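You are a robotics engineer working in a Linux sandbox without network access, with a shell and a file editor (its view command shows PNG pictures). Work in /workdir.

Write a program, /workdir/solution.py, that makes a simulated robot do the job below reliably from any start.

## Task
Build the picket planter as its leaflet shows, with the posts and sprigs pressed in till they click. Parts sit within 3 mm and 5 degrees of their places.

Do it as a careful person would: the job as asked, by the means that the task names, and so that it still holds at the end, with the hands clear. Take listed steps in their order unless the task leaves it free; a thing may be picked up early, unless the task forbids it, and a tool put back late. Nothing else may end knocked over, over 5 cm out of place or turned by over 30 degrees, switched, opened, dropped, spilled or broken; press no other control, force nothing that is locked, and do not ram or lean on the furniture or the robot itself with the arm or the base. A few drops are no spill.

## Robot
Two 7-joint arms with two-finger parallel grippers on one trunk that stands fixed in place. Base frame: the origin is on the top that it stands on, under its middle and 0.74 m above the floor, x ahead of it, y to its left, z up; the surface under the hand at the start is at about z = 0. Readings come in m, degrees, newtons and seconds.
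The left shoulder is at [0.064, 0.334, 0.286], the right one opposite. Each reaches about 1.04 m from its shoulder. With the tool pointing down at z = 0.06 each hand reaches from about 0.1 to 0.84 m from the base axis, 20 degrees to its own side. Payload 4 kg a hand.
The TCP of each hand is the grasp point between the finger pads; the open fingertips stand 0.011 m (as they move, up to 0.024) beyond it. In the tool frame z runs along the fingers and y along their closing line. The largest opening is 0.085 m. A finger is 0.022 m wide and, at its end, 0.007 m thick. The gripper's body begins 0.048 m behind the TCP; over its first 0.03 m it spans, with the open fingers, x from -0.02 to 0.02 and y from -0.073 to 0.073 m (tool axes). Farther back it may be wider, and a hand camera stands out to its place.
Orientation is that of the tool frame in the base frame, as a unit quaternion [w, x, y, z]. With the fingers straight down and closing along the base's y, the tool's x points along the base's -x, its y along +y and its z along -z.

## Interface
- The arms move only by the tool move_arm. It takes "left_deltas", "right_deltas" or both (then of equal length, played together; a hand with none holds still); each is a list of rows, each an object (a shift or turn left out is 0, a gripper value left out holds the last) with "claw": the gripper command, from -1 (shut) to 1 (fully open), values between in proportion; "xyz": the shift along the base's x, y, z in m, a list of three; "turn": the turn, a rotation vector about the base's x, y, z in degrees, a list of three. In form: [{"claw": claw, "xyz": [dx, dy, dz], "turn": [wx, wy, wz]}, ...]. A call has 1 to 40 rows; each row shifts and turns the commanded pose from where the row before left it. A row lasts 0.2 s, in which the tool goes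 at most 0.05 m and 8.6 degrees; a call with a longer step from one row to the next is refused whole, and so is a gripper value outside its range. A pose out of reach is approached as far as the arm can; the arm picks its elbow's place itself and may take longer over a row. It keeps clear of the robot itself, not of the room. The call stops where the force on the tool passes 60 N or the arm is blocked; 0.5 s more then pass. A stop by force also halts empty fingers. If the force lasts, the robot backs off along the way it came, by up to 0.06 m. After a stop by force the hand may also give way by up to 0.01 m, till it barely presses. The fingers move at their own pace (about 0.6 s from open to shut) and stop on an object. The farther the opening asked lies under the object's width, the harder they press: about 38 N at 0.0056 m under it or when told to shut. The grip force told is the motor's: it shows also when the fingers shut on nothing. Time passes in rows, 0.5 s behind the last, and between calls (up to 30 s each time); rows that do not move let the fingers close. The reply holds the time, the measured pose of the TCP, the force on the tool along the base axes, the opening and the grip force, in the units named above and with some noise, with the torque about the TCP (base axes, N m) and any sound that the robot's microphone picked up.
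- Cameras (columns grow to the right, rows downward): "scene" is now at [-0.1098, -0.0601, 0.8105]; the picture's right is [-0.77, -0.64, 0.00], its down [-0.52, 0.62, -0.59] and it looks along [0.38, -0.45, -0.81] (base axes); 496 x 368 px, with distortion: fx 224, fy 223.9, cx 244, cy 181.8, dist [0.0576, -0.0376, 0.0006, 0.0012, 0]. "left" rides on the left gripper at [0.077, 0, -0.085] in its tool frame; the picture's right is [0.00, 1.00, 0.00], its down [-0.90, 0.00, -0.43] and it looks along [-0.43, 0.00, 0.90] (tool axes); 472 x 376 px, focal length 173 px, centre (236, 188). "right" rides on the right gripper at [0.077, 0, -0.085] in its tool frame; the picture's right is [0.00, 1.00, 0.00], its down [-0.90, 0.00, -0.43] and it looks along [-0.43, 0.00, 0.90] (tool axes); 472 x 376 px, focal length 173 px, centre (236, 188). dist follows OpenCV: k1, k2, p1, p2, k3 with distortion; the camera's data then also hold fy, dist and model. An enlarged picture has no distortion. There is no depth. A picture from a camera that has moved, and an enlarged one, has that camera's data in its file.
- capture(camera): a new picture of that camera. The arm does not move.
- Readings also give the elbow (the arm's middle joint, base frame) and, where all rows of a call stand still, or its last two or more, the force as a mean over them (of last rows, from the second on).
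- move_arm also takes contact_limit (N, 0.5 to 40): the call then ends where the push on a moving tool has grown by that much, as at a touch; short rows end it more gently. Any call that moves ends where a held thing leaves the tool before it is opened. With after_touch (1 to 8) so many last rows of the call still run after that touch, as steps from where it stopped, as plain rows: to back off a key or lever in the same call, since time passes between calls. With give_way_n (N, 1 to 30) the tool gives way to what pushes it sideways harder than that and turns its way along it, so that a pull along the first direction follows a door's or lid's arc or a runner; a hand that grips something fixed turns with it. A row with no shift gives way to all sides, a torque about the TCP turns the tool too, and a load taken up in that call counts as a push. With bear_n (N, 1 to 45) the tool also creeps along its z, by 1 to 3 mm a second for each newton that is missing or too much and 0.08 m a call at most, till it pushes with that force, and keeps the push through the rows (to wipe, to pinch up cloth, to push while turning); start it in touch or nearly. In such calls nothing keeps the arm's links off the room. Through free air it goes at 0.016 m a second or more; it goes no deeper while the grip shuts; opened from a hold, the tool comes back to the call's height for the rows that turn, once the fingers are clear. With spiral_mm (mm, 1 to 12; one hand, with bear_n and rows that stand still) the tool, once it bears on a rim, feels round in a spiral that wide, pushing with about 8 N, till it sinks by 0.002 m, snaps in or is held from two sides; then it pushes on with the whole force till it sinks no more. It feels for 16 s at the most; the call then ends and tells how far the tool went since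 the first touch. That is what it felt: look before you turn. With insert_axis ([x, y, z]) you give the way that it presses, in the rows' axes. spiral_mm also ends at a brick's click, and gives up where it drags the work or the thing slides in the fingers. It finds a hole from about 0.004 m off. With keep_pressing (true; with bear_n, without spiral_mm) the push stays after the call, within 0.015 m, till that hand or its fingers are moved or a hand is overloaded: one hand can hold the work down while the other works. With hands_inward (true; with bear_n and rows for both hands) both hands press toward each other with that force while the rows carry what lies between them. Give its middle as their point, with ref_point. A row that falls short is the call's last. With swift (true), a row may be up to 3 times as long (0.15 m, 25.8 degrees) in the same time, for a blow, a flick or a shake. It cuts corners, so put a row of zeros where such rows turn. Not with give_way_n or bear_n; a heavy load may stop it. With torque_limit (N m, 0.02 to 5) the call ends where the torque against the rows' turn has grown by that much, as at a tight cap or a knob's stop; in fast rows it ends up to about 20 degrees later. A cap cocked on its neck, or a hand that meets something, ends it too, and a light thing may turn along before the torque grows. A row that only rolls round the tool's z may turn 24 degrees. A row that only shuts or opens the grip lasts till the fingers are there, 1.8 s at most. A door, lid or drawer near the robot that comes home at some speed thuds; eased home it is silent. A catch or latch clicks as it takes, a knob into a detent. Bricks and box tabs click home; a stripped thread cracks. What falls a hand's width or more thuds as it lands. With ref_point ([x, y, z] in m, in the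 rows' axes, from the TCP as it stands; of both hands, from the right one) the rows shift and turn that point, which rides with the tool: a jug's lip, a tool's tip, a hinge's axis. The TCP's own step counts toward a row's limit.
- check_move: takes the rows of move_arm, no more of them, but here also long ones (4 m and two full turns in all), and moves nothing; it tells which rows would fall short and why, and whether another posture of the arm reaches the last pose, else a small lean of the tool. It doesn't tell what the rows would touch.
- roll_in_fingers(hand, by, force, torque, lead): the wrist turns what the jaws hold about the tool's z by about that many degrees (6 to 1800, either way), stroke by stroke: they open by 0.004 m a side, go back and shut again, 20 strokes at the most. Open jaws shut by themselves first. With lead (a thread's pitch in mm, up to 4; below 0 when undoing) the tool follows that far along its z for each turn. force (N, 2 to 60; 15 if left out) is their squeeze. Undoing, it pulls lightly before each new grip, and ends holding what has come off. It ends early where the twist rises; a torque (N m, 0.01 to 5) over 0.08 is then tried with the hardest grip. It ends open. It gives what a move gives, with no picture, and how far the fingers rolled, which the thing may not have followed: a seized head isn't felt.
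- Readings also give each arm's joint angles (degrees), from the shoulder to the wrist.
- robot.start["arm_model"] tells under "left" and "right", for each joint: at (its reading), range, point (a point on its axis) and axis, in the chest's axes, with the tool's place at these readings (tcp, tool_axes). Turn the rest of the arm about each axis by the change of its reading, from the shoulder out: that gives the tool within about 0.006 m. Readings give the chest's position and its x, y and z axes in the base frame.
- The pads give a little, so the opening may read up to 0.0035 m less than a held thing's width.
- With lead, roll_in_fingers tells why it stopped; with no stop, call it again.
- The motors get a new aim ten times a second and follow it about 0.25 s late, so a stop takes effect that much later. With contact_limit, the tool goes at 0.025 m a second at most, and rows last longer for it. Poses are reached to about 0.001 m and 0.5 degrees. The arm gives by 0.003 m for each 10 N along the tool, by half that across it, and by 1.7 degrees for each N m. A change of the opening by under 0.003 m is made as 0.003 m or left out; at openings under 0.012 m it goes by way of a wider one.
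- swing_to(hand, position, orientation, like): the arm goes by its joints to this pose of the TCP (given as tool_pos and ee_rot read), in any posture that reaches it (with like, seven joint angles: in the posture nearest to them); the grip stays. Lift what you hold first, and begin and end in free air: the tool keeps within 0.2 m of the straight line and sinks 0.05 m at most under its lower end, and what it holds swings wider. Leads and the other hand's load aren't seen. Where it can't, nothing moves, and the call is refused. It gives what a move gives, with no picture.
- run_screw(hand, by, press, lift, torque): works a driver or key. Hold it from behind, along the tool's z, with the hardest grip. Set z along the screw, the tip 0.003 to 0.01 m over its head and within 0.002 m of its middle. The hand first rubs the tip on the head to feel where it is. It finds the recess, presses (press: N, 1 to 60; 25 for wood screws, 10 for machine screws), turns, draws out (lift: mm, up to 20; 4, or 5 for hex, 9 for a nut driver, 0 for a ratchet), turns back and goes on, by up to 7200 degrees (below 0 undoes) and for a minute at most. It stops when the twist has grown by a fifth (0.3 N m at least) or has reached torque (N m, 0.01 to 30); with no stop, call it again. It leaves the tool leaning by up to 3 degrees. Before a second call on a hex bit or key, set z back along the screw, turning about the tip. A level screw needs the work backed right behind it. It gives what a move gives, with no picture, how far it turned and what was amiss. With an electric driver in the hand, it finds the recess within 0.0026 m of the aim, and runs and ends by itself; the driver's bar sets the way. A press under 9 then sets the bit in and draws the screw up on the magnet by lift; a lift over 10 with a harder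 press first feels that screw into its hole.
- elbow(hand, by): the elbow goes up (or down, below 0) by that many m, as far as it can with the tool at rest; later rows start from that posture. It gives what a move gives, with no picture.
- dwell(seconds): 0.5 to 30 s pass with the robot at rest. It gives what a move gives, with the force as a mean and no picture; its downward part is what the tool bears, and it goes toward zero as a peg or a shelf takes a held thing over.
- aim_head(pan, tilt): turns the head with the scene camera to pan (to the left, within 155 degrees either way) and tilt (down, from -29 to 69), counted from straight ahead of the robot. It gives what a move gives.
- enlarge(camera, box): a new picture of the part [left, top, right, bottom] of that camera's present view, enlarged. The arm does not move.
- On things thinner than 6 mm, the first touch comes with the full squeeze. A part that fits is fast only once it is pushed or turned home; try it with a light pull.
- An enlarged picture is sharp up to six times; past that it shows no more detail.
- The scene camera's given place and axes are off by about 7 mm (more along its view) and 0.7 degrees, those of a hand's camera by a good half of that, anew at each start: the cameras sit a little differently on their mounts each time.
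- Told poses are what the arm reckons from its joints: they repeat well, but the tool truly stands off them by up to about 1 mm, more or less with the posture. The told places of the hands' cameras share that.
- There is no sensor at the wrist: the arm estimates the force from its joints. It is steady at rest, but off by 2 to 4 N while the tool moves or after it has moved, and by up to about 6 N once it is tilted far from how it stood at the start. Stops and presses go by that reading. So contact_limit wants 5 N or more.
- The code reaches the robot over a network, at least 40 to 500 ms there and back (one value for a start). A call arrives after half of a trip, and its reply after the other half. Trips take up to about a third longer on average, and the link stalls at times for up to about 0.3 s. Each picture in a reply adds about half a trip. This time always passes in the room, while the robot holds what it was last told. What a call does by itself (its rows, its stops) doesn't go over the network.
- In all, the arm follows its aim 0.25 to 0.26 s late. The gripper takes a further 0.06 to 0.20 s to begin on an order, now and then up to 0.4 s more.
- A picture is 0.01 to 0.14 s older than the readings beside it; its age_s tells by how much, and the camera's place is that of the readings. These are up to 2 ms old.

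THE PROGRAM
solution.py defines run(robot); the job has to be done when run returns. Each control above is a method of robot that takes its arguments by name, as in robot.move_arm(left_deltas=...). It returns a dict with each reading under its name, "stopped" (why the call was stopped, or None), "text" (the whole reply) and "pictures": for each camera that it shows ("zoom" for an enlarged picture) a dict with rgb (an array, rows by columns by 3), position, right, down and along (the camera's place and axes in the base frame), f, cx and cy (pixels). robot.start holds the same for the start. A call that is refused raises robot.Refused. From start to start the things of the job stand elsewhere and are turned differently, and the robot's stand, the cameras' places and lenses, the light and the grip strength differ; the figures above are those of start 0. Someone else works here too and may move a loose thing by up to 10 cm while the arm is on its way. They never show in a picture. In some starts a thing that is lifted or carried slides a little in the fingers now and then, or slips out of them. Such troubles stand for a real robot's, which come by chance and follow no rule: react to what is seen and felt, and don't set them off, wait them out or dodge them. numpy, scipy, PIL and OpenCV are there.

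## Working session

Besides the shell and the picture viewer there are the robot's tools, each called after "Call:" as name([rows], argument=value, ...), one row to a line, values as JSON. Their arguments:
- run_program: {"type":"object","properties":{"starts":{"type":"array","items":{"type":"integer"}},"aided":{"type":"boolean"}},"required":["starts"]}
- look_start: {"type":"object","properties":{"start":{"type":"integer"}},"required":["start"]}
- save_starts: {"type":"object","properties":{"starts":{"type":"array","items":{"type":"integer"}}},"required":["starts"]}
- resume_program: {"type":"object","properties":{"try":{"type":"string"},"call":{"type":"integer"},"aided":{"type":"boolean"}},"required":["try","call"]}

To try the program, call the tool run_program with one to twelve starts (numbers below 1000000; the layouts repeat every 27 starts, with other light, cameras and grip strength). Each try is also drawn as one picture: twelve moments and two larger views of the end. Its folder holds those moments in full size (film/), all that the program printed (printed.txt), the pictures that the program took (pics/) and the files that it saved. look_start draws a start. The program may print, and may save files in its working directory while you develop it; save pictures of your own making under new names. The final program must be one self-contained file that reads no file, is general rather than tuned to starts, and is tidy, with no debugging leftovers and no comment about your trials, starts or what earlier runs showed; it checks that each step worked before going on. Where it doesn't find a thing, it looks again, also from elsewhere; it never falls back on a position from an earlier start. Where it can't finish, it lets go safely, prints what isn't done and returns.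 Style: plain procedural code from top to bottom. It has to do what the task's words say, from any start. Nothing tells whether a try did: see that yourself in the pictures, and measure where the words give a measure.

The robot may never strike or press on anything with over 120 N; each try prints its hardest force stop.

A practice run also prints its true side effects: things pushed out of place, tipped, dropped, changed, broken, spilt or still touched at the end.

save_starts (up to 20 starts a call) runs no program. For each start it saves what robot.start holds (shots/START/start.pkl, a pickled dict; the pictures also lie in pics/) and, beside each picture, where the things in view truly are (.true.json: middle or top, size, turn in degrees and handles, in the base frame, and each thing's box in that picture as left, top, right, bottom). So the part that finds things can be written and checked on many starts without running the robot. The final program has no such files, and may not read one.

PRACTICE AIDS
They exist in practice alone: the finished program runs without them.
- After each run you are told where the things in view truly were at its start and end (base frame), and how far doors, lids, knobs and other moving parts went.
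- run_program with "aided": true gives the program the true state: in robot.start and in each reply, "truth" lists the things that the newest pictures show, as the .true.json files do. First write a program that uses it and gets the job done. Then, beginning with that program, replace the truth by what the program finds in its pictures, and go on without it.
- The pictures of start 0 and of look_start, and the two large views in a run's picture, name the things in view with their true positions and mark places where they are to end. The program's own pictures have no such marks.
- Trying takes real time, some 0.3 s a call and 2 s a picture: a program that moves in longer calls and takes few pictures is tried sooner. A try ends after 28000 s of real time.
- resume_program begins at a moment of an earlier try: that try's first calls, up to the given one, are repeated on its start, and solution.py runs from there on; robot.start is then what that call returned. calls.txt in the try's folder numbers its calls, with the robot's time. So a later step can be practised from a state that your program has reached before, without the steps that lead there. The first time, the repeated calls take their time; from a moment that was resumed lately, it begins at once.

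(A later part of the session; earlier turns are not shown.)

```bash
cd /workdir && cat build.sh && wc -l parts/*.py exp/dev.py && cat parts/00_head.py parts/10_kin.py parts/20_clear.py
```

```text
#!/bin/bash
# usage: build.sh [experiment file]
cd /workdir
cat parts/*.py > lib.py
if [ -n "$1" ]; then cat lib.py "$@" > solution.py; else cp lib.py solution.py; fi
python3 -m py_compile solution.py
    78 parts/00_head.py
    83 parts/10_kin.py
   210 parts/20_clear.py
   143 parts/30_move.py
   172 parts/40_cam.py
    86 parts/42_colour.py
   207 parts/44_fit.py
   159 parts/46_shapes.py
    70 parts/50_room.py
   253 parts/52_find.py
   128 parts/54_survey.py
   317 parts/60_plan.py
    62 parts/70_hold.py
   113 parts/72_take.py
   118 parts/74_set.py
    84 parts/80_main.py
   121 exp/dev.py
  2404 total
"""Builds the picket planter: four posts, four fence panels, then seven sprigs."""
import itertools

import cv2
import numpy as np
from scipy import ndimage
from scipy.optimize import least_squares
from scipy.spatial import ConvexHull
from scipy.spatial.distance import cdist
from scipy.spatial.transform import Rotation

HANDS = ("left", "right")
OTHER = {"left": "right", "right": "left"}
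X, Y, Z = np.eye(3)
DOWN = np.diag([-1.0, 1.0, -1.0])


class Trouble(Exception):
    """A step did not work; the message says what was seen or felt."""


# ---------------------------------------------------------------- poses (4 x 4 matrices)

def unit(v):
    v = np.asarray(v, float)
    return v / np.maximum(np.linalg.norm(v, axis=-1, keepdims=True), 1e-12)


def pose(place=(0, 0, 0), rot=np.eye(3)):
    out = np.eye(4)
    out[:3, :3], out[:3, 3] = rot, place
    return out


def turn(axis, degrees):
    return Rotation.from_rotvec(np.multiply(axis, degrees), degrees=True).as_matrix()


def turned(axis, degrees):
    return pose(rot=turn(axis, degrees))


def inverse(frame):
    return np.linalg.inv(frame)


def carry(frame, points):
    return np.asarray(points, float) @ frame[:3, :3].T + frame[:3, 3]


def shifted(frame, by):
    return pose(frame[:3, 3] + by, frame[:3, :3])


def nudged(frame, step):
    """The frame, shifted (m) and turned (rad) about its own axes."""
    return frame @ pose(step[:3], Rotation.from_rotvec(step[3:]).as_matrix())


def rotation_between(rot_from, rot_to):
    return Rotation.from_matrix(rot_to @ rot_from.T).as_rotvec(degrees=True)


def axes_along(z, x_hint):
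    z = unit(z)
    if np.linalg.norm(np.cross(z, x_hint)) < 1e-3:
        x_hint = np.roll(x_hint, 1)
    y = unit(np.cross(z, x_hint))
    return np.column_stack([np.cross(y, z), y, z])


def heading(vector):
    return np.degrees(np.arctan2(vector[1], vector[0]))


def angle_between(a, b):
    return np.degrees(np.arccos(np.clip(unit(a) @ unit(b), -1, 1)))


# ---------------------------------------------------------------- arm kinematics

def read_arm(model, chest):
    """The arm's model, brought to the posture with all joints at zero."""
    arm = {"points": np.array(model["point"]) + chest, "axes": unit(model["axis"]),
           "tool": pose(np.array(model["tcp"]) + chest, Rotation.from_matrix(np.array(model["tool_axes"]).T).as_matrix()),
           "low": np.array(model["range"])[:, 0], "high": np.array(model["range"])[:, 1]}
    tool, points, axes = forward(arm, -np.array([model["at"]]))
    arm.update(tool=tool[0], points=points[0], axes=axes[0])
    return arm


def forward(arm, joints):
    """Tool poses, joint points and joint axes for rows of joint angles."""
    angles = np.radians(joints)
    count = len(angles)
    rot, shift = np.tile(np.eye(3), (count, 1, 1)), np.zeros((count, 3))
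    points, axes = np.empty((count, 7, 3)), np.empty((count, 7, 3))
    sine, versine = np.sin(angles), 1 - np.cos(angles)
    for j, (point, (x, y, z)) in enumerate(zip(arm["points"], arm["axes"])):
        points[:, j], axes[:, j] = rot @ point + shift, rot @ arm["axes"][j]
        cross = np.array([[0, -z, y], [z, 0, -x], [-y, x, 0]])
        rot = rot @ (np.eye(3) + sine[:, j, None, None] * cross + versine[:, j, None, None] * (cross @ cross))
        shift = points[:, j] - rot @ point
    tool = np.tile(np.eye(4), (count, 1, 1))
    tool[:, :3, :3], tool[:, :3, 3] = rot @ arm["tool"][:3, :3], rot @ arm["tool"][:3, 3] + shift
    return tool, points, axes


def settle(arm, joints, targets, rounds=4):
    """The nearest joint angles that give the target poses, and which rows got there."""
    joints = np.array(joints, float)
    for k in range(rounds + 1):
        tool, points, axes = forward(arm, joints)
        twist = 0.5 * np.cross(tool[:, :3, :3], targets[..., :3, :3], axisa=-2, axisb=-2).sum(-2)
        error = np.hstack([targets[..., :3, 3] - tool[:, :3, 3], 0.3 * twist])
        if k == rounds:
            return joints, np.linalg.norm(error, axis=1) < 4e-4
        slopes = np.concatenate([np.cross(axes, tool[:, None, :3, 3] - points), 0.3 * axes], axis=2)
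        weights = np.linalg.solve(slopes.transpose(0, 2, 1) @ slopes + 1e-5 * np.eye(6), error[..., None])
        joints += np.clip(np.degrees(slopes @ weights)[..., 0], -15, 15)


def spin_matrices(axis, angles):
    return Rotation.from_rotvec(np.outer(angles, axis)).as_matrix()


def postures(arm, target, swivels=24):
    """Joint angles that reach a pose: the elbow all round its circle, with both shoulder and wrist flips."""
    points = arm["points"]
    shoulder = np.array([points[0, 0], points[0, 1], points[1, 2]])
    upper, fore = points[3, 2] - points[1, 2], points[5, 2] - points[3, 2]
    span = target[:3, 3] - (arm["tool"][2, 3] - points[5, 2]) * target[:3, 2] - shoulder
    length = np.linalg.norm(span)
    if not upper - fore + 0.1 < length < upper + fore - 0.001:
        return np.empty((0, 7))
    along = (upper ** 2 - fore ** 2 + length ** 2) / (2 * length)
    frame = axes_along(span, Z)
    around = np.arange(swivels) * 2 * np.pi / swivels
    ring = np.sqrt(upper ** 2 - along ** 2) * np.column_stack([np.cos(around), np.sin(around)])
    elbow = np.column_stack([ring, np.full(swivels, along)]) @ frame.T
    q1, q2 = np.arctan2(elbow[:, 1], elbow[:, 0]), np.arccos(np.clip(elbow[:, 2] / upper, -1, 1))
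    rot = spin_matrices(Z, q1) @ spin_matrices(Y, q2)
    forearm = np.einsum("nji,nj->ni", rot, span - elbow)
    q3, q4 = np.arctan2(forearm[:, 1], forearm[:, 0]), np.arccos(np.clip(forearm[:, 2] / fore, -1, 1))
    rot = rot @ spin_matrices(Z, q3) @ spin_matrices(Y, q4)
    wrist = rot.transpose(0, 2, 1) @ target[:3, :3] @ arm["tool"][:3, :3].T
    q5, q6 = np.arctan2(wrist[:, 1, 2], wrist[:, 0, 2]), np.arccos(np.clip(wrist[:, 2, 2], -1, 1))
    q7 = np.arctan2(wrist[:, 2, 1], -wrist[:, 2, 0])
    joints = np.degrees(np.column_stack([q1, q2, q3, q4, q5, q6, q7]))
    joints = np.vstack([joints, joints * [1, 1, 1, 1, 1, -1, 1] + [0, 0, 0, 0, 180, 0, 180]])
    joints = np.vstack([joints, joints * [1, -1, 1, 1, 1, 1, 1] + [180, 0, 180, 0, 0, 0, 0]])
    joints = (joints * np.sign(arm["axes"].sum(1)) + 180) % 360 - 180
    joints = joints[joint_room(arm, joints) > 0]
    joints, reached = settle(arm, joints, target)
    return joints[reached & (joint_room(arm, joints) > 0)]


def joint_room(arm, joints):
    """Degrees left to the nearest joint limit."""
    return np.minimum(joints - arm["low"], arm["high"] - joints).min(-1)


# ---------------------------------------------------------------- keeping clear
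# A solid is (frame, half sizes, radius): a box with rounded edges. The robot is a set of balls (x, y, z, radius).

LINK_BALLS = [(1, 3, share, 0.06) for share in (0.22, 0.38, 0.54, 0.7, 0.85)] + [(3, 5, 0, 0.072)] \
    + [(3, 5, share, 0.054) for share in (0.2, 0.4, 0.6, 0.8)] + [(3, 5, 1, 0.062)]
UPPER_ARM = 5
WRIST_BALLS = np.array([[0, 0, -0.255, 0.052], [0, 0, -0.21, 0.044], [0, 0, -0.17, 0.043], [0, 0, -0.135, 0.043],
                        [0, 0, -0.1, 0.043], [0.055, 0.025, -0.153, 0.028], [0.055, -0.025, -0.153, 0.028],
                        [0.077, 0, -0.098, 0.024], [-0.04, 0, -0.103, 0.032]])
JOINT_LEVERS = np.array([0.7, 0.8, 0.45, 0.6, 0.3, 0.4, 0.1])
FULL_OPENING = 0.085


def box(frame, half, radius=0.0):
    return frame, np.array(half, float), radius


def slab(low, high):
    return box(pose(np.add(low, high) / 2), np.subtract(high, low) / 2)


def rod(start, end, radius):
    span = np.subtract(end, start)
    return box(pose(np.add(start, end) / 2, axes_along(span + 1e-9, X)), (0, 0, np.linalg.norm(span) / 2), radius)


def placed_solids(frame, solids):
    return [(frame @ own, half, radius) for own, half, radius in solids]


def gaps(balls, solids, horizon=0.05):
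    """Distance from each ball to the nearest solid, up to the horizon; below zero where they overlap."""
    flat = balls.reshape(-1, 4)
    nearest = np.full(len(flat), horizon)
    if len(solids) and len(flat):
        frames, halves, radii = (np.array(values) for values in zip(*solids))
        reach = np.linalg.norm(halves, axis=1) + radii + horizon
        i, k = np.nonzero(cdist(flat[:, :3], frames[:, :3, 3]) < reach + flat[:, 3:])
        beyond = np.abs(np.einsum("ni,nij->nj", flat[i, :3] - frames[k, :3, 3], frames[k, :3, :3])) - halves[k]
        outside = np.maximum(beyond, 0)
        inside = np.minimum(np.maximum(np.maximum(beyond[:, 0], beyond[:, 1]), beyond[:, 2]), 0)
        np.minimum.at(nearest, i, np.sqrt(np.einsum("ni,ni->n", outside, outside)) + inside - radii[k] - flat[i, 3])
    return nearest.reshape(balls.shape[:-1])


def ball_row(start, end, radius, count):
    return np.column_stack([np.linspace(start, end, count), np.full(count, radius)])


def fingertip(opening):
    """How far the fingertips stand beyond the TCP."""
    return 0.0245 - 0.0135 * (opening / FULL_OPENING) ** 2.3


def finger_balls(opening):
    """The fingers and their linkage, in the tool frame."""
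    half, tip = opening / 2, fingertip(opening)
    balls = [(x, half + 0.0035, tip - 0.0035, 0.0036) for x in (-0.0076, 0, 0.0076)]
    balls += [(x, half + 0.0065, tip - z, 0.0068) for x in (-0.0046, 0.0046) for z in (0.012, 0.02, 0.028, 0.036)]
    pivot, palm = np.array([half + 0.008, tip - 0.043]), np.array([0.013, -0.075])
    balls += [(x, *(pivot + share * (palm - pivot)), 0.008) for x in (-0.011, 0, 0.011) for share in (0, 0.2, 0.4)]
    joint, knuckle = np.array([half + 0.026, tip - 0.051]), np.array([0.056 + 0.2 * half, -0.066 - 0.5 * half])
    balls += [(x, *(joint + share * (knuckle - joint)), 0.009) for x in (-0.006, 0.006) for share in (0, 0.33, 0.67, 1)]
    balls += [(0, 0.015, -0.068, 0.023)]
    return np.vstack([balls, np.multiply(balls, [1, -1, 1, 1])])


def rough_finger_balls(opening):
    half = opening / 2
    return np.array([(0, side * y, z, r) for side in (-1, 1) for y, z, r in
                     ((half + 0.004, 0.006, 0.02), (half + 0.016, -0.025, 0.026), (0.042, -0.065, 0.032))])


def place_balls(frames, balls):
    """Balls given in a frame, for one frame or a stack of them."""
    places = balls[:, :3] @ np.swapaxes(frames[..., :3, :3], -1, -2) + frames[..., None, :3, 3]
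    return np.concatenate([places, np.broadcast_to(balls[:, 3:], places.shape[:-1] + (1,))], -1)


def arm_balls(arm, joints, tool_balls):
    tool, points, _ = forward(arm, joints)
    links = np.stack([np.column_stack([points[:, a] + share * (points[:, b] - points[:, a]), np.full(len(tool), r)])
                      for a, b, share, r in LINK_BALLS], 1)
    return np.concatenate([links, place_balls(tool, np.vstack([WRIST_BALLS, tool_balls]))], 1)


def column(arm):
    x, y, z = arm["points"][0, 0], arm["points"][0, 1], arm["points"][1, 2]
    return [rod((x, y, 0), (x, y, z - 0.07), 0.05), rod((x, y, z - 0.03), (x, y, z), 0.068)]


def arm_gaps(arm, joints, tool_balls, solids):
    """For each posture, the arm's least distance to the solids and to itself."""
    balls = arm_balls(arm, joints, tool_balls)
    upper, hand = balls[:, :UPPER_ARM - 1], balls[:, len(LINK_BALLS):]
    own = np.linalg.norm(upper[:, :, None, :3] - hand[:, None, :, :3], axis=-1) - upper[:, :, None, 3] - hand[:, None, :, 3]
    return np.min([gaps(balls, solids).min(1), gaps(balls[:, UPPER_ARM:], column(arm)).min(1), own.min((1, 2))], 0)


def arm_solids(arm, joints, tool_balls):
    """An arm at rest, as an obstacle."""
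    balls = arm_balls(arm, np.array([joints]), tool_balls)[0]
    links = [rod(balls[0, :3], balls[UPPER_ARM, :3], 0.06), rod(balls[UPPER_ARM, :3], balls[len(LINK_BALLS) - 1, :3], 0.054)]
    rest = np.vstack([balls[UPPER_ARM], balls[len(LINK_BALLS) - 1:]])
    return column(arm) + links + [box(pose(b[:3]), (0, 0, 0), b[3]) for b in rest]


def joint_line(start, end, spacing=0.025):
    count = int(np.radians(np.abs(end - start)) @ JOINT_LEVERS / spacing) + 2
    return np.linspace(start, end, count)


def find_way(arm, start, goal, tool_balls, solids, rng, wanted=0.025):
    """Postures that lead from start to goal in clear, straight joint moves; None if no way is found."""
    ends = np.array([start, goal])
    end_gaps = np.minimum(arm_gaps(arm, ends, tool_balls, solids) - 0.003, wanted)

    def passable(joints):
        away = np.radians(np.abs(joints[:, None] - ends)) @ JOINT_LEVERS
        return arm_gaps(arm, joints, tool_balls, solids) >= np.minimum(end_gaps + 0.06 * away, wanted).min(1)

    def free(a, b):
        line = joint_line(a, b)
        return passable(line[2::5]).all() and passable(line).all() if len(line) > 12 else passable(line).all()

    def reach_out(tree, target):
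        nodes = np.array([node for node, _ in tree])
        near = int(np.argmin(np.abs(nodes - target) @ JOINT_LEVERS))
        line = joint_line(nodes[near], target)[:70]
        blocked = np.flatnonzero(~passable(line))
        last = len(line) - 1 if len(blocked) == 0 else blocked[0] - 2
        if last < 1:
            return False
        tree.append((line[last], near))
        return np.allclose(line[last], target)

    def branch(tree):
        way, index = [], len(tree) - 1
        while index is not None:
            way.append(tree[index][0])
            index = tree[index][1]
        return way

    if free(start, goal):
        return [goal]
    trees = [[(start, None)], [(goal, None)]]
    for attempt in range(700):
        grown, other = trees[attempt % 2], trees[1 - attempt % 2]
        spread = 12 + 0.15 * attempt
        target = start + rng.uniform(0, 1, 7) * (goal - start) + rng.normal(0, spread, 7)
        size = len(grown)
        reach_out(grown, np.clip(target, arm["low"] + 8, arm["high"] - 8))
        if len(grown) == size:
            continue
        while True:
            size = len(other)
            if reach_out(other, grown[-1][0]):
                return shorten(branch(trees[0])[::-1] + branch(trees[1])[1:], free, rng)[1:]
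            if len(other) == size:
                break
    return None


def shorten(way, free, rng):
    for _ in range(12):
        if len(way) > 2:
            k = int(rng.integers(1, len(way) - 1))
            middle = (way[k - 1] + way[k + 1]) / 2
            if free(way[k - 1], way[k + 1]):
                del way[k]
            elif free(way[k - 1], (way[k] + middle) / 2) and free((way[k] + middle) / 2, way[k + 1]):
                way[k] = (way[k] + middle) / 2
    return way


def roomy_posture(arm, near, spread, tool_balls, solids, rng):
    """A posture with much room round it, about `spread` degrees from the given one."""
    joints = np.clip(near + rng.normal(0, spread, (40, 7)), arm["low"] + 12, arm["high"] - 12)
    return joints[arm_gaps(arm, joints, tool_balls, solids).argmax()]


def tool_line(start, end, spacing=0.02, degrees=5):
    """Tool poses on the straight way from start to end, without the start."""
    shift, spin = end[:3, 3] - start[:3, 3], rotation_between(start[:3, :3], end[:3, :3])
    count = max(1, int(np.ceil(np.linalg.norm(shift) / spacing)), int(np.ceil(np.linalg.norm(spin) / degrees)))
    return [pose(start[:3, 3] + shift * k / count, turn(spin, k / count) @ start[:3, :3]) for k in range(1, count + 1)]


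def rate_postures(arm, poses, solids, tool_balls=np.empty((0, 4))):
    """Postures at the first pose from which the tool can go straight through the others, best first.

    Gives the postures and their merits: 1 where there is ample room to joint limits and obstacles all the way."""
    joints = postures(arm, poses[0])
    first, merit = joints, np.ones(len(joints))
    for target in [poses[0]] + [p for a, b in zip(poses, poses[1:]) for p in tool_line(a, b, 0.045, 12)]:
        if len(joints) == 0:
            break
        before = joints
        joints, reached = settle(arm, joints, target, 3)
        bent = np.minimum((joints[:, 3] - 10) / 15, (arm["high"][3] - joints[:, 3] - 1) / 6)
        limits = np.minimum(joints - arm["low"], arm["high"] - joints)[:, [0, 1, 2, 4, 5, 6]].min(1)
        merit = np.min([merit, bent, (limits - 3) / 12, arm_gaps(arm, joints, tool_balls, solids) / 0.03], 0)
        keep = reached & (merit > 0) & (np.abs(joints - before).max(1) < 30)
        first, joints, merit = first[keep], joints[keep], merit[keep]
    elbows = forward(arm, first)[1][:, 3, 2]
    merit = merit - 0.6 * (0.71 - elbows)
    order = np.argsort(-merit)
    return first[order], merit[order]
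```

```bash
cd /workdir && cat parts/30_move.py parts/40_cam.py exp/dev.py ed.py
```

```text
# ---------------------------------------------------------------- moving

def command(job, control, **arguments):
    """Calls one of the robot's controls and keeps its readings."""
    reply = getattr(job["robot"], control)(**arguments)
    job["readings"].update({key: value for key, value in reply.items() if key.startswith(HANDS)})
    job["clicked"] |= "snap" in str(reply.get("heard"))
    if "left the tool" in str(reply.get("stopped")) and holding_hand(job):
        command(job, "dwell", seconds=1.5)
        raise Trouble("the part has left the fingers")
    return reply


def tool_pose(job, hand):
    w, x, y, z = job["readings"][hand + "_ee_rot"]
    return pose(job["readings"][hand + "_tool_pos"], Rotation.from_quat([x, y, z, w]).as_matrix())


def joint_angles(job, hand):
    return np.array(job["readings"][hand + "_joint angles"], float)


def opening(job, hand):
    return job["readings"][hand + "_opening"]


def force(job, hand):
    return np.array(job["readings"][hand + "_contact_force"])


def carried_balls(job, hand):
    """The fingers and what they hold, roughly, in the tool frame."""
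    balls = rough_finger_balls(opening(job, hand))
    held = job["held"][hand]
    return balls if held is None else np.vstack([balls, place_balls(held["grip"], MODELS[held["kind"]]["balls"])])


def other_arm(job, hand):
    other = OTHER[hand]
    return arm_solids(job["arms"][other], joint_angles(job, other), carried_balls(job, other))


def swing_once(job, hand, joints):
    target = forward(job["arms"][hand], joints[None])[0][0]
    x, y, z, w = Rotation.from_matrix(target[:3, :3]).as_quat().tolist()
    reply = command(job, "swing_to", hand=hand, position=target[:3, 3].tolist(), orientation=[w, x, y, z], like=joints.tolist())
    job["aim"][hand] = tool_pose(job, hand) if reply["stopped"] else target
    if reply["stopped"]:
        raise Trouble(f"the {hand} arm was stopped on its way: {reply['stopped']}")


def keeps_near_line(arm, start, end):
    places = forward(arm, np.linspace(start, end, 11))[0][:, :3, 3]
    stray = np.linalg.norm(places - np.linspace(places[0], places[-1], 11), axis=1).max()
    return stray < 0.12 and places[:, 2].min() > min(places[0, 2], places[-1, 2]) - 0.03


def swing_straight(job, hand, goal, splits=4):
    """A straight joint move, in as many pieces as the robot needs to accept it."""
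    arm, start = job["arms"][hand], joint_angles(job, hand)
    if splits == 0 or keeps_near_line(arm, start, goal):
        try:
            swing_once(job, hand, goal)
            return
        except job["robot"].Refused:
            if splits == 0 or np.abs(goal - start).max() < 10:
                raise
    swing_straight(job, hand, (start + goal) / 2, splits - 1)
    swing_straight(job, hand, goal, splits - 1)


def swing(job, hand, goals):
    """Takes the arm, on a clear way, to the first of these postures that it can get to."""
    arm, solids = job["arms"][hand], obstacles(job) + other_arm(job, hand)
    for detour in (0, 15, 30, 45):
        for goal in goals:
            start, balls = joint_angles(job, hand), carried_balls(job, hand)
            stops = [start, goal]
            if detour:
                stops.insert(1, roomy_posture(arm, (start + goal) / 2, detour, balls, solids, job["rng"]))
            ways = [find_way(arm, a, b, balls, solids, job["rng"]) for a, b in zip(stops, stops[1:])]
            if any(way is None for way in ways):
                continue
            try:
                for corner in itertools.chain(*ways):
                    swing_straight(job, hand, corner)
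                return
            except job["robot"].Refused:
                continue
    raise Trouble(f"the {hand} arm found no clear way")


def ranked_postures(job, hand, poses, solids=None):
    """Postures for going through the poses, the best and nearest first."""
    if solids is None:
        solids = obstacles(job) + other_arm(job, hand)
    joints, merit = rate_postures(job["arms"][hand], poses, solids)
    order = np.argsort(np.abs(joints - joint_angles(job, hand)).sum(1) / 1500 - merit)
    return joints[order], merit[order]


def go_to(job, hand, poses, solids=None):
    """Swings to the first pose, in a posture that suits the poses after it."""
    joints, _ = ranked_postures(job, hand, poses, solids)
    swing(job, hand, joints[:5])


def glide(job, hand, target, step=0.03, **options):
    """Moves the tool straight to a pose. job["aim"] follows the pose that the arm is told to hold."""
    start = job["aim"][hand]
    shift, spin = target[:3, 3] - start[:3, 3], rotation_between(start[:3, :3], target[:3, :3])
    count = min(40, len(tool_line(start, target, step, 6)))
    reply = command(job, "move_arm", **{hand + "_deltas": [{"xyz": (shift / count).tolist(), "turn": (spin / count).tolist()}] * count}, **options)
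    tool = tool_pose(job, hand)
    if reply["stopped"]:
        share = np.clip((tool[:3, 3] - start[:3, 3]) @ shift / max(shift @ shift, 1e-9), 0, 1)
        target = pose(start[:3, 3] + share * shift, turn(spin, share) @ start[:3, :3])
    short_by = np.linalg.norm(tool[:3, 3] - target[:3, 3]) - 0.0004 * np.linalg.norm(force(job, hand))
    job["aim"][hand] = tool if short_by > 0.004 else target
    return reply


def travel(job, hand, target, step=0.03, **options):
    """Glides through free air, and checks that the tool got there."""
    reply = glide(job, hand, target, step, **options)
    if reply["stopped"] or job["aim"][hand] is not target:
        raise Trouble(f"the {hand} hand did not get through: {reply['stopped'] or 'out of reach'}")


def creep(job, hand, target):
    """A short move, reckoned from where the tool is measured to be; it makes up for the joints' friction."""
    job["aim"][hand] = tool_pose(job, hand)
    travel(job, hand, target)


def claw_for(width):
    return float(np.clip(2 * width / FULL_OPENING - 1, -1, 1))


def set_fingers(job, hand, width):
    return command(job, "move_arm", **{hand + "_deltas": [{"claw": claw_for(width)}]})


# ---------------------------------------------------------------- cameras
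# A view is a picture with its camera: "frame" (x right, y down, z along; in the base frame), f, cx, cy and rgb.

PICTURE = np.array([472, 376])
HAND_F = 172.7
CAMERA_MOUNT = pose((0.077, 0, -0.085), turn(Y, -25.5) @ np.column_stack([Y, -X, Z]))


def camera_frame(job, hand, tool):
    return tool @ CAMERA_MOUNT @ job["mount_error"][hand]


def make_view(job, camera, picture):
    rot = Rotation.from_matrix(np.column_stack([picture["right"], picture["down"], picture["along"]])).as_matrix()
    told = pose(picture["position"], rot)
    rgb, f, cx, cy = picture["rgb"], picture["f"], picture["cx"], picture["cy"]
    if "dist" in picture:
        lens, plain = (np.array([[f, 0, cx], [0, fy, cy], [0, 0, 1]]) for fy in (picture["fy"], f))
        rgb = cv2.undistort(rgb, lens, np.array(picture["dist"]), None, plain)
    view = {"camera": camera, "told": told, "frame": told @ job["mount_error"][camera], "rgb": rgb, "f": f, "cx": cx, "cy": cy}
    view["free_range"] = free_range(view, robot_balls(job))
    return view


def robot_balls(job):
    """The whole robot, for what it hides."""
    balls = [ball_row((0, 0, 0.06), (-0.14, 0, 0.78), 0.026, 30), ball_row((-0.06, 0, 0.035), (0.065, 0, 0.035), 0.04, 6)]
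    for hand, arm in job["arms"].items():
        foot = arm["points"][0] * [1, 1, 0]
        balls += [ball_row(foot, foot + arm["points"][1, 2] * Z, 0.05, 12),
                  arm_balls(arm, joint_angles(job, hand)[None], finger_balls(opening(job, hand)) + [0, 0, 0, 0.001])[0]]
    return np.vstack(balls)


def free_range(view, balls):
    """For every fourth pixel, how far the camera sees before one of the balls is in the way."""
    height, width = view["rgb"].shape[:2]
    rays = sight(view, np.dstack(np.meshgrid(np.arange(0, width, 4), np.arange(0, height, 4))) + 1.5)
    centres = balls[:, :3] - view["frame"][:3, 3]
    along = rays @ centres.T
    chord = balls[:, 3] ** 2 - (centres ** 2).sum(1) + along ** 2
    entry = along - np.sqrt(np.maximum(chord, 0))
    return np.where((chord > 0) & (entry > 0.012), entry, 9).min(-1).astype(np.float32)


def project(view, points):
    local = (np.asarray(points) - view["frame"][:3, 3]) @ view["frame"][:3, :3]
    return view["f"] * local[..., :2] / np.maximum(local[..., 2:], 1e-3) + [view["cx"], view["cy"]]


def sight(view, pixels):
    """Unit directions from the camera through the pixels."""
    flat = (np.asarray(pixels, float) - [view["cx"], view["cy"]]) / view["f"]
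    return unit(np.concatenate([flat, np.ones(flat.shape[:-1] + (1,))], -1) @ view["frame"][:3, :3].T)


def in_picture(view, pixels, border=3):
    height, width = view["rgb"].shape[:2]
    return (np.abs(pixels[..., 0] - width / 2) < width / 2 - border - 1) & (np.abs(pixels[..., 1] - height / 2) < height / 2 - border - 1)


def lookup(view, points):
    """The rows and columns of the points in a view, and which of them are in the picture and not behind the robot."""
    pixels = project(view, points)
    inside = in_picture(view, pixels, 1)
    columns, rows = np.moveaxis(np.where(inside[..., None], pixels + 0.5, 0).astype(int), -1, 0)
    away = points - view["frame"][:3, 3]
    return rows, columns, inside & (np.einsum("...i,...i", away, away) < view["free_range"][rows // 4, columns // 4] ** 2)


def at_height(view, pixels, height):
    rays, eye = sight(view, pixels), view["frame"][:3, 3]
    return eye + rays * ((height - eye[2]) / np.minimum(rays[..., 2], -1e-3))[..., None]


def enlarged(job, camera, low, high):
    bounds = [int(v) for v in (*np.floor(low), *np.ceil(high))]
    return make_view(job, camera, command(job, "enlarge", camera=camera, box=bounds)["pictures"]["zoom"])


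def close_up(job, hand, points, border=0.012):
    """An enlarged picture from a hand's camera that holds these points."""
    wide = {"frame": camera_frame(job, hand, tool_pose(job, hand)), "f": HAND_F, "cx": PICTURE[0] / 2, "cy": PICTURE[1] / 2}
    pixels = np.clip(project(wide, points), 0, PICTURE)
    pad = HAND_F * border / np.linalg.norm(np.mean(points, 0) - wide["frame"][:3, 3])
    size = PICTURE * np.clip(((np.ptp(pixels, axis=0) + 2 * pad) / PICTURE).max(), 1 / 6, 0.99)
    low = np.clip((pixels.min(0) + pixels.max(0) - size) / 2, 0, PICTURE - size)
    return enlarged(job, hand, low, low + size)


def sample(image, pixels, outside=0):
    """Values of an image at (sub)pixel places."""
    flat = np.clip(np.asarray(pixels, np.float32).reshape(-1, 2), -9, 9999)
    grid = np.zeros((len(flat) // 1000 + 1, 1000, 2), np.float32)
    grid.reshape(-1, 2)[:len(flat)] = flat
    values = cv2.remap(image, grid, None, cv2.INTER_LINEAR, borderValue=(outside,) * 4)
    return values.reshape(-1, *image.shape[2:])[:len(flat)].reshape(*np.shape(pixels)[:-1], *image.shape[2:])


def tints(rgb, blur=0.8):
    """Red over green, green over blue (both as logarithms) and brightness."""
    red, green, blue = np.moveaxis(np.log(cv2.GaussianBlur(rgb.astype(np.float32), (0, 0), blur) + 6), -1, 0)
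    return red - green, green - blue, (red + green + blue) / 3


def aiming_tool(job, hand, eye, target, top, row=-16):
    """The tool pose that puts the hand's camera at eye, with the target that many degrees from the picture's middle."""
    camera = pose(eye, axes_along(target - eye, top) @ np.column_stack([Y, -X, Z]) @ turn(X, row))
    return camera @ inverse(camera_frame(job, hand, np.eye(4)))


def in_plain_sight(eye, points, solids):
    """Whether no solid lies between the eye and each of the points."""
    points = np.atleast_2d(points)
    path = eye + np.linspace(0.12, 0.93, 22)[:, None, None] * (points - eye)
    return gaps(np.concatenate([path, np.zeros(path.shape[:-1] + (1,))], -1), solids, 0.001).min(0) > 0


def outlooks(job, hand, points, distance, unlike=(), slant=0, toward=(), avoid=()):
    """Postures from which the hand's camera sees the points, best first.

    The view is wanted at about `slant` degrees from the vertical, or else from one of the directions `toward`,
    well apart from the views in `unlike`, and with the arm clear of the further solids in `avoid`."""
    arm, target = job["arms"][hand], np.mean(points, 0)
    blinds = other_arm(job, hand) + column(arm) + POLE
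    solids = obstacles(job) + other_arm(job, hand) + list(avoid)
    own_balls = np.vstack([WRIST_BALLS, carried_balls(job, hand)])
    choices = []
    for tilt, around in [(0, 0)] + [(t, a + t) for t in (13, 26, 39, 52, 65) for a in range(0, 360, 45 if t < 20 else 30)]:
        way = turn(Z, around) @ turn(Y, tilt) @ Z
        if any(angle_between(way, view["frame"][:3, 3] - target) < 22 for view in unlike):
            continue
        amiss = min((angle_between(way, wish) for wish in toward), default=abs(tilt - slant))
        if amiss > 50:
            continue
        for stretch in (1, 1.25, 1.6):
            eye = target + stretch * distance * way
            hidden = 1 - in_plain_sight(eye, points, blinds).mean()
            for top in range(0, 360, 45):
                choices.append((amiss / 45 + 0.8 * (stretch - 1) + 4 * hidden, eye, turn(Z, top) @ X))
    tools = np.array([aiming_tool(job, hand, eye, target, top) for _, eye, top in choices])
    costs = np.array([cost for cost, _, _ in choices])
    now = tool_pose(job, hand)
    costs += np.degrees(Rotation.from_matrix(tools[:, :3, :3] @ now[:3, :3].T).magnitude()) / 600
    for view in unlike:
        if view["camera"] == hand:
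            costs += 0.5 * np.maximum(0, tools[:, :3, 1] @ view["frame"][:3, 0]) ** 2
    clear = gaps(place_balls(tools, own_balls), solids + column(arm)).min(1) > 0.02
    found = []
    for k in np.flatnonzero(clear)[np.argsort(costs[clear])]:
        if len(found) >= 4 and costs[k] - 0.9 > sorted(cost for cost, _ in found)[0] or len(found) >= 25:
            break
        joints, merit = ranked_postures(job, hand, [tools[k]], solids)
        for q, worth in zip(joints[:2], merit):
            links = arm_solids(arm, q, np.empty((0, 4)))[2:4]
            hidden = 1 - in_plain_sight(choices[k][1], points, links).mean()
            found.append((costs[k] - worth + 4 * hidden + np.abs(q - joint_angles(job, hand)).sum() / 1500, q))
    return sorted(found, key=lambda choice: choice[0])


def look_at(job, hand, points, distance, **wishes):
    """Brings a hand's camera to where it sees the points, and takes an enlarged picture of them."""
    swing(job, hand, [joints for _, joints in outlooks(job, hand, points, distance, **wishes)[:5]])
    return close_up(job, hand, points)


def patch(centre, radius, height=0.0):
    """Points that outline a round patch, for aiming a camera."""
    ring = [np.add(centre, radius * turn(Z, a) @ X) for a in range(0, 360, 45)]
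    return np.array(ring + [np.add(centre, height * Z), np.subtract(centre, height * Z)])



# ======== development harness
import pickle, time, os, sys, traceback
np.set_printoptions(precision=4, suppress=True, linewidth=200)
class Spy:
    def __init__(s, robot, calls=0):
        s.r = robot; s.calls = calls; s.start = robot.start; s.Refused = robot.Refused; s.truth = robot.start.get('truth', []); s.spent = {}; s.t = 0
    def __getattr__(s, k):
        f = getattr(s.r, k)
        def g(**a):
            s.calls += 1; t = time.time()
            if k == 'swing_to':
                rd = JOB['job']['readings']; entry = dict(n=s.calls, hand=a['hand'], start=np.array(rd[a['hand'] + '_joint angles']), like=np.array(a['like']), other=np.array(rd[OTHER[a['hand']] + '_joint angles']), end=None); SWINGS.append(entry)
            try: r = f(**a)
            except s.Refused as e:
                print('   #%d %s REFUSED %s' % (s.calls, k, e), *([entry['start'].round(0), entry['like'].round(0)] if k == 'swing_to' else [])); raise
            finally: s.spent[k] = s.spent.get(k, 0) + time.time() - t
            if k == 'swing_to':
                entry.update(end=np.array(r[a['hand'] + '_joint angles']), stopped=r.get('stopped'), dt=r['time'] - s.t, text=r['text'][:300])
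                if np.abs(entry['end'] - entry['like']).max() > 12: print('   #%d OFF' % s.calls, a['hand'], entry['start'].round(0), entry['like'].round(0), entry['end'].round(0))
            s.last = r; s.t = r.get('time', s.t)
            if r.get('pictures') and 'truth' in r: s.truth = r['truth']
            snd = r.get('heard')
            if r.get('stopped') or snd: print('   #%d %s t=%.0f stopped=%s %s' % (s.calls, k, s.t, (r.get('stopped') or '-').replace('the force on the tool changed by as much as was asked', 'touch'), snd or ''))
            return r
        return g
def snapshot(job, tag=''):
    name = 'job_%d.pkl' % job['robot'].calls
    pickle.dump({k: v for k, v in job.items() if k != 'robot'}, open(name, 'wb'))
def restore(robot, path):
    job = pickle.load(open(path, 'rb')); job['robot'] = Spy(robot, int(path.split('_')[-1][:-4])); JOB['job'] = job
    for h in job['held'].values():
        if h: h['grasp'] = min(GRASPS[h['kind']], key=lambda g: np.abs(g['tool'] - h['grasp']['tool']).sum() + abs(g['open'] - h['grasp']['open']))
    return job
def state(job, h):
    r = job['readings']; return '%s %s op %.4f gf %.0f F %s M %s' % (h, r[h+'_tool_pos'], r[h+'_opening'], r[h+'_grasp_force'], r[h+'_contact_force'], r[h+'_moment'])
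def keep(view, name):
    pickle.dump(dict({k: v for k, v in view.items() if k not in ('colours', 'slopes', 'edge_distance')}, truth=JOB['job']['robot'].truth), open(name + '.pkl', 'wb'))
def fr(F):
    if F is None: return 'None'
    return '%s %s' % ((F[:3, 3] * 1000).round(1), Rotation.from_matrix(F[:3, :3]).as_euler('ZYX', degrees=True).round(1))
JOB = {}; SWINGS = []
CENTRE = {'tall': .0985, 'short': .0795, 'blossom': .0825, 'post': .0525, 'panel': .049, 'base': 0.026}
def truth_of(kind, F):
    c = carry(F, [0, 0, CENTRE[kind]])
    T = [t for t in JOB['job']['robot'].truth if kind in t['name']]
    if not T: return ''
    t = min(T, key=lambda t: np.linalg.norm(c - t['centre']))
    return 'err %s tilt %s/%.0f' % ((1000 * (c - t['centre'])).round(1), t['tilt'], angle_between(F[:3, 2], Z))
def lean_of(g): return int(round(np.degrees(np.arctan2(-g['tool'][0,2],-g['tool'][2,2]))))
def opt(o): return '%s%s%d/%d' % (o['hand'][0].upper(), o['grasp']['zone'][0], lean_of(o['grasp']), 1000 * o['grasp']['open'])
def trace():
    g = globals(); T0 = time.time()
    def now(): r = JOB['job']['robot']; return '#%d t=%.0f real=%.0f' % (r.calls, r.t, time.time() - T0)
    def wrap(name, after=None, before=None):
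        f = g[name]
        def w(*a, **k):
            if before: before(*a, **k)
            t = time.time(); r = f(*a, **k); JOB.setdefault('spent', {}); JOB['spent'][name] = JOB['spent'].get(name, 0) + time.time() - t
            if after: after(r, *a, **k)
            return r
        g[name] = w
    nj = g['new_job']
    def new(robot):
        JOB['job'] = nj(Spy(robot)); return JOB['job']
    g['new_job'] = new
    wrap('close_up', lambda v, job, *a, **k: keep(v, 'v%d' % job['robot'].calls))
    wrap('refit', lambda r, part, views, *a, **k: print('  refit #%d' % JOB['job']['robot'].calls, part['kind'], fr(part['frame']), r, '%.2f' % JOB.get('share', 0), truth_of(part['kind'], part['frame'])))
    wrap('fit_shape', lambda r, *a, **k: JOB.update(share=r[1]))
    wrap('fit_part', lambda r, *a, **k: JOB.update(share=r[1]))
    wrap('fit_share', lambda r, *a, **k: print('  one view %.2f' % r))
    mg = g['measure_grip']; wrap('creep', lambda r, job, hand, T: print('   creep', ((tool_pose(job, hand) - T)[:3, 3] * 1000).round(1), rotation_between(T[:3, :3], tool_pose(job, hand)[:3, :3]).round(2)))
    def measure(job, hand, views, *a):
        g0 = job['held'][hand]['grip']; r = mg(job, hand, views, *a); h = job['held'][hand]
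        print('  grip #%d' % job['robot'].calls, fr(following(h['kind'], np.eye(4), inverse(g0) @ h['grip'])), 'share %.2f op %.4f' % (r, opening(job, hand)), truth_of(h['kind'], held_frame(job, hand)))
        return r
    g['measure_grip'] = measure
    wrap('aim_part', lambda r, job, hand, place: print('  aim', fr(job['base']), '%.2f' % JOB['share'], 'to go', ((r - tool_pose(job, hand))[:3, 3] * 1000).round(1), rotation_between(tool_pose(job, hand)[:3, :3], r[:3, :3]).round(1)))
    wrap('next_step', before=lambda job: snapshot(job))
    wrap('pick_up', before=lambda job, o: print('PICK', now(), o['part']['kind'], opt(o), 'cost %.1f give %.3f' % (o['cost'], o['give']), fr(o['frame'])))
    wrap('pass_over', before=lambda job, h, gr: print('PASS', now(), opt({'hand': OTHER[h], 'grasp': gr})))
    wrap('set_in', before=lambda job, h, p: print('SET', now(), p, opt(dict(job['held'][h], hand=h))))
    wrap('is_seated', lambda r, job, p: print('  seated', r, '%.2f' % JOB['share'], truth_of(PLACES[p][0], job['base'] @ PLACES[p][1])))
    ls = g['least_squares']
    def lsq(*a, **k):
        r = ls(*a, **k); print('  calib', len(r.fun), 'max res %.1f' % np.abs(r.fun).max()); return r
    g['least_squares'] = lsq
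    wrap('lay_down', before=lambda job, h: print('LAY', now(), h))
    wrap('press_from_above', before=lambda job, p: print('PRESS', now(), p))
    wrap('recover', before=lambda job: (snapshot(job), print('RECOVER', now(), state(job, 'left'), state(job, 'right'))))
    def stock(r, job, *a):
        print('STOCK', now(), 'base', fr(job['base']), 'rack', fr(job['rack']), 'holder', fr(job['holder']), 'edge %.3f' % job['edge'], 'missing', missing_kinds(job))
        for p in job['loose']:
            if 'slot' not in p: print('     ', p['kind'], fr(p['frame']))
    wrap('take_stock', stock); wrap('first_survey', stock)
    for name in ('find_way', 'outlooks', 'choose_pick', 'plan_pass', 'place_options', 'make_view', 'rate_postures', 'find_edges', 'climb'): wrap(name)
def summary():
    pickle.dump(SWINGS, open('swings.pkl', 'wb'))
    job = JOB['job']; r = job['robot']
    print('TIMES robot', {k: round(v) for k, v in r.spent.items()}, 'own', {k: round(v) for k, v in JOB['spent'].items()})
    if r.truth:
        try:
            look_at(job, 'right', patch(carry(job['base'], 0.08 * Z), 0.13), 0.36, slant=20); park(job, 'right')
            print('TRUE base', truth_of('base', job['base']), [truth_of(p['kind'], p['frame']) for p in built_parts(job)])
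        except Trouble as e: print(e)
    print('END built', len(job['built']), 'calls', r.calls, 't %.0f' % r.t)
_run = run
def run(robot):
    trace()
    try: _run(robot)
    finally: snapshot(JOB['job']); summary()
def fresh(robot, path):
    job = restore(robot, path); job['robot'].calls = 0
    job['readings'] = {k: v for k, v in robot.start.items() if k.startswith(HANDS)}; job['aim'] = {h: tool_pose(job, h) for h in HANDS}
    return job
def which(robot):
    import glob
    for p in glob.glob('/workdir/shots/*/start.pkl'):
        s = pickle.load(open(p, 'rb'))
        if np.allclose(s['pictures']['scene']['along'], robot.start['pictures']['scene']['along'], atol=0.004) and np.allclose(s['right_tool_pos'], robot.start['right_tool_pos'], atol=0.002): return int(p.split('/')[-2])
import glob
def find(name):
    for p in sorted(glob.glob('/workdir/parts/*.py')):
        s = open(p).read(); a = s.find('\ndef %s(' % name)
        if a >= 0:
            b = s.find('\n\n\n', a + 1); b = len(s.rstrip('\n')) if b < 0 else b
            return p, s, a + 1, b
    raise KeyError(name)
def put(name, text):
    p, s, a, b = find(name); open(p, 'w').write(s[:a] + text.strip('\n') + s[b:])
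def drop(name):
    p, s, a, b = find(name); open(p, 'w').write(s[:a] + s[b + 3:])
def after(name, text):
    p, s, a, b = find(name); open(p, 'w').write(s[:b] + '\n\n\n' + text.strip('\n') + s[b:])
def sub(old, new):
    hits = [p for p in sorted(glob.glob('/workdir/parts/*.py')) if old in open(p).read()]
    assert len(hits) == 1 and open(hits[0]).read().count(old) == 1, (old, hits)
    s = open(hits[0]).read(); open(hits[0], 'w').write(s.replace(old, new))
```

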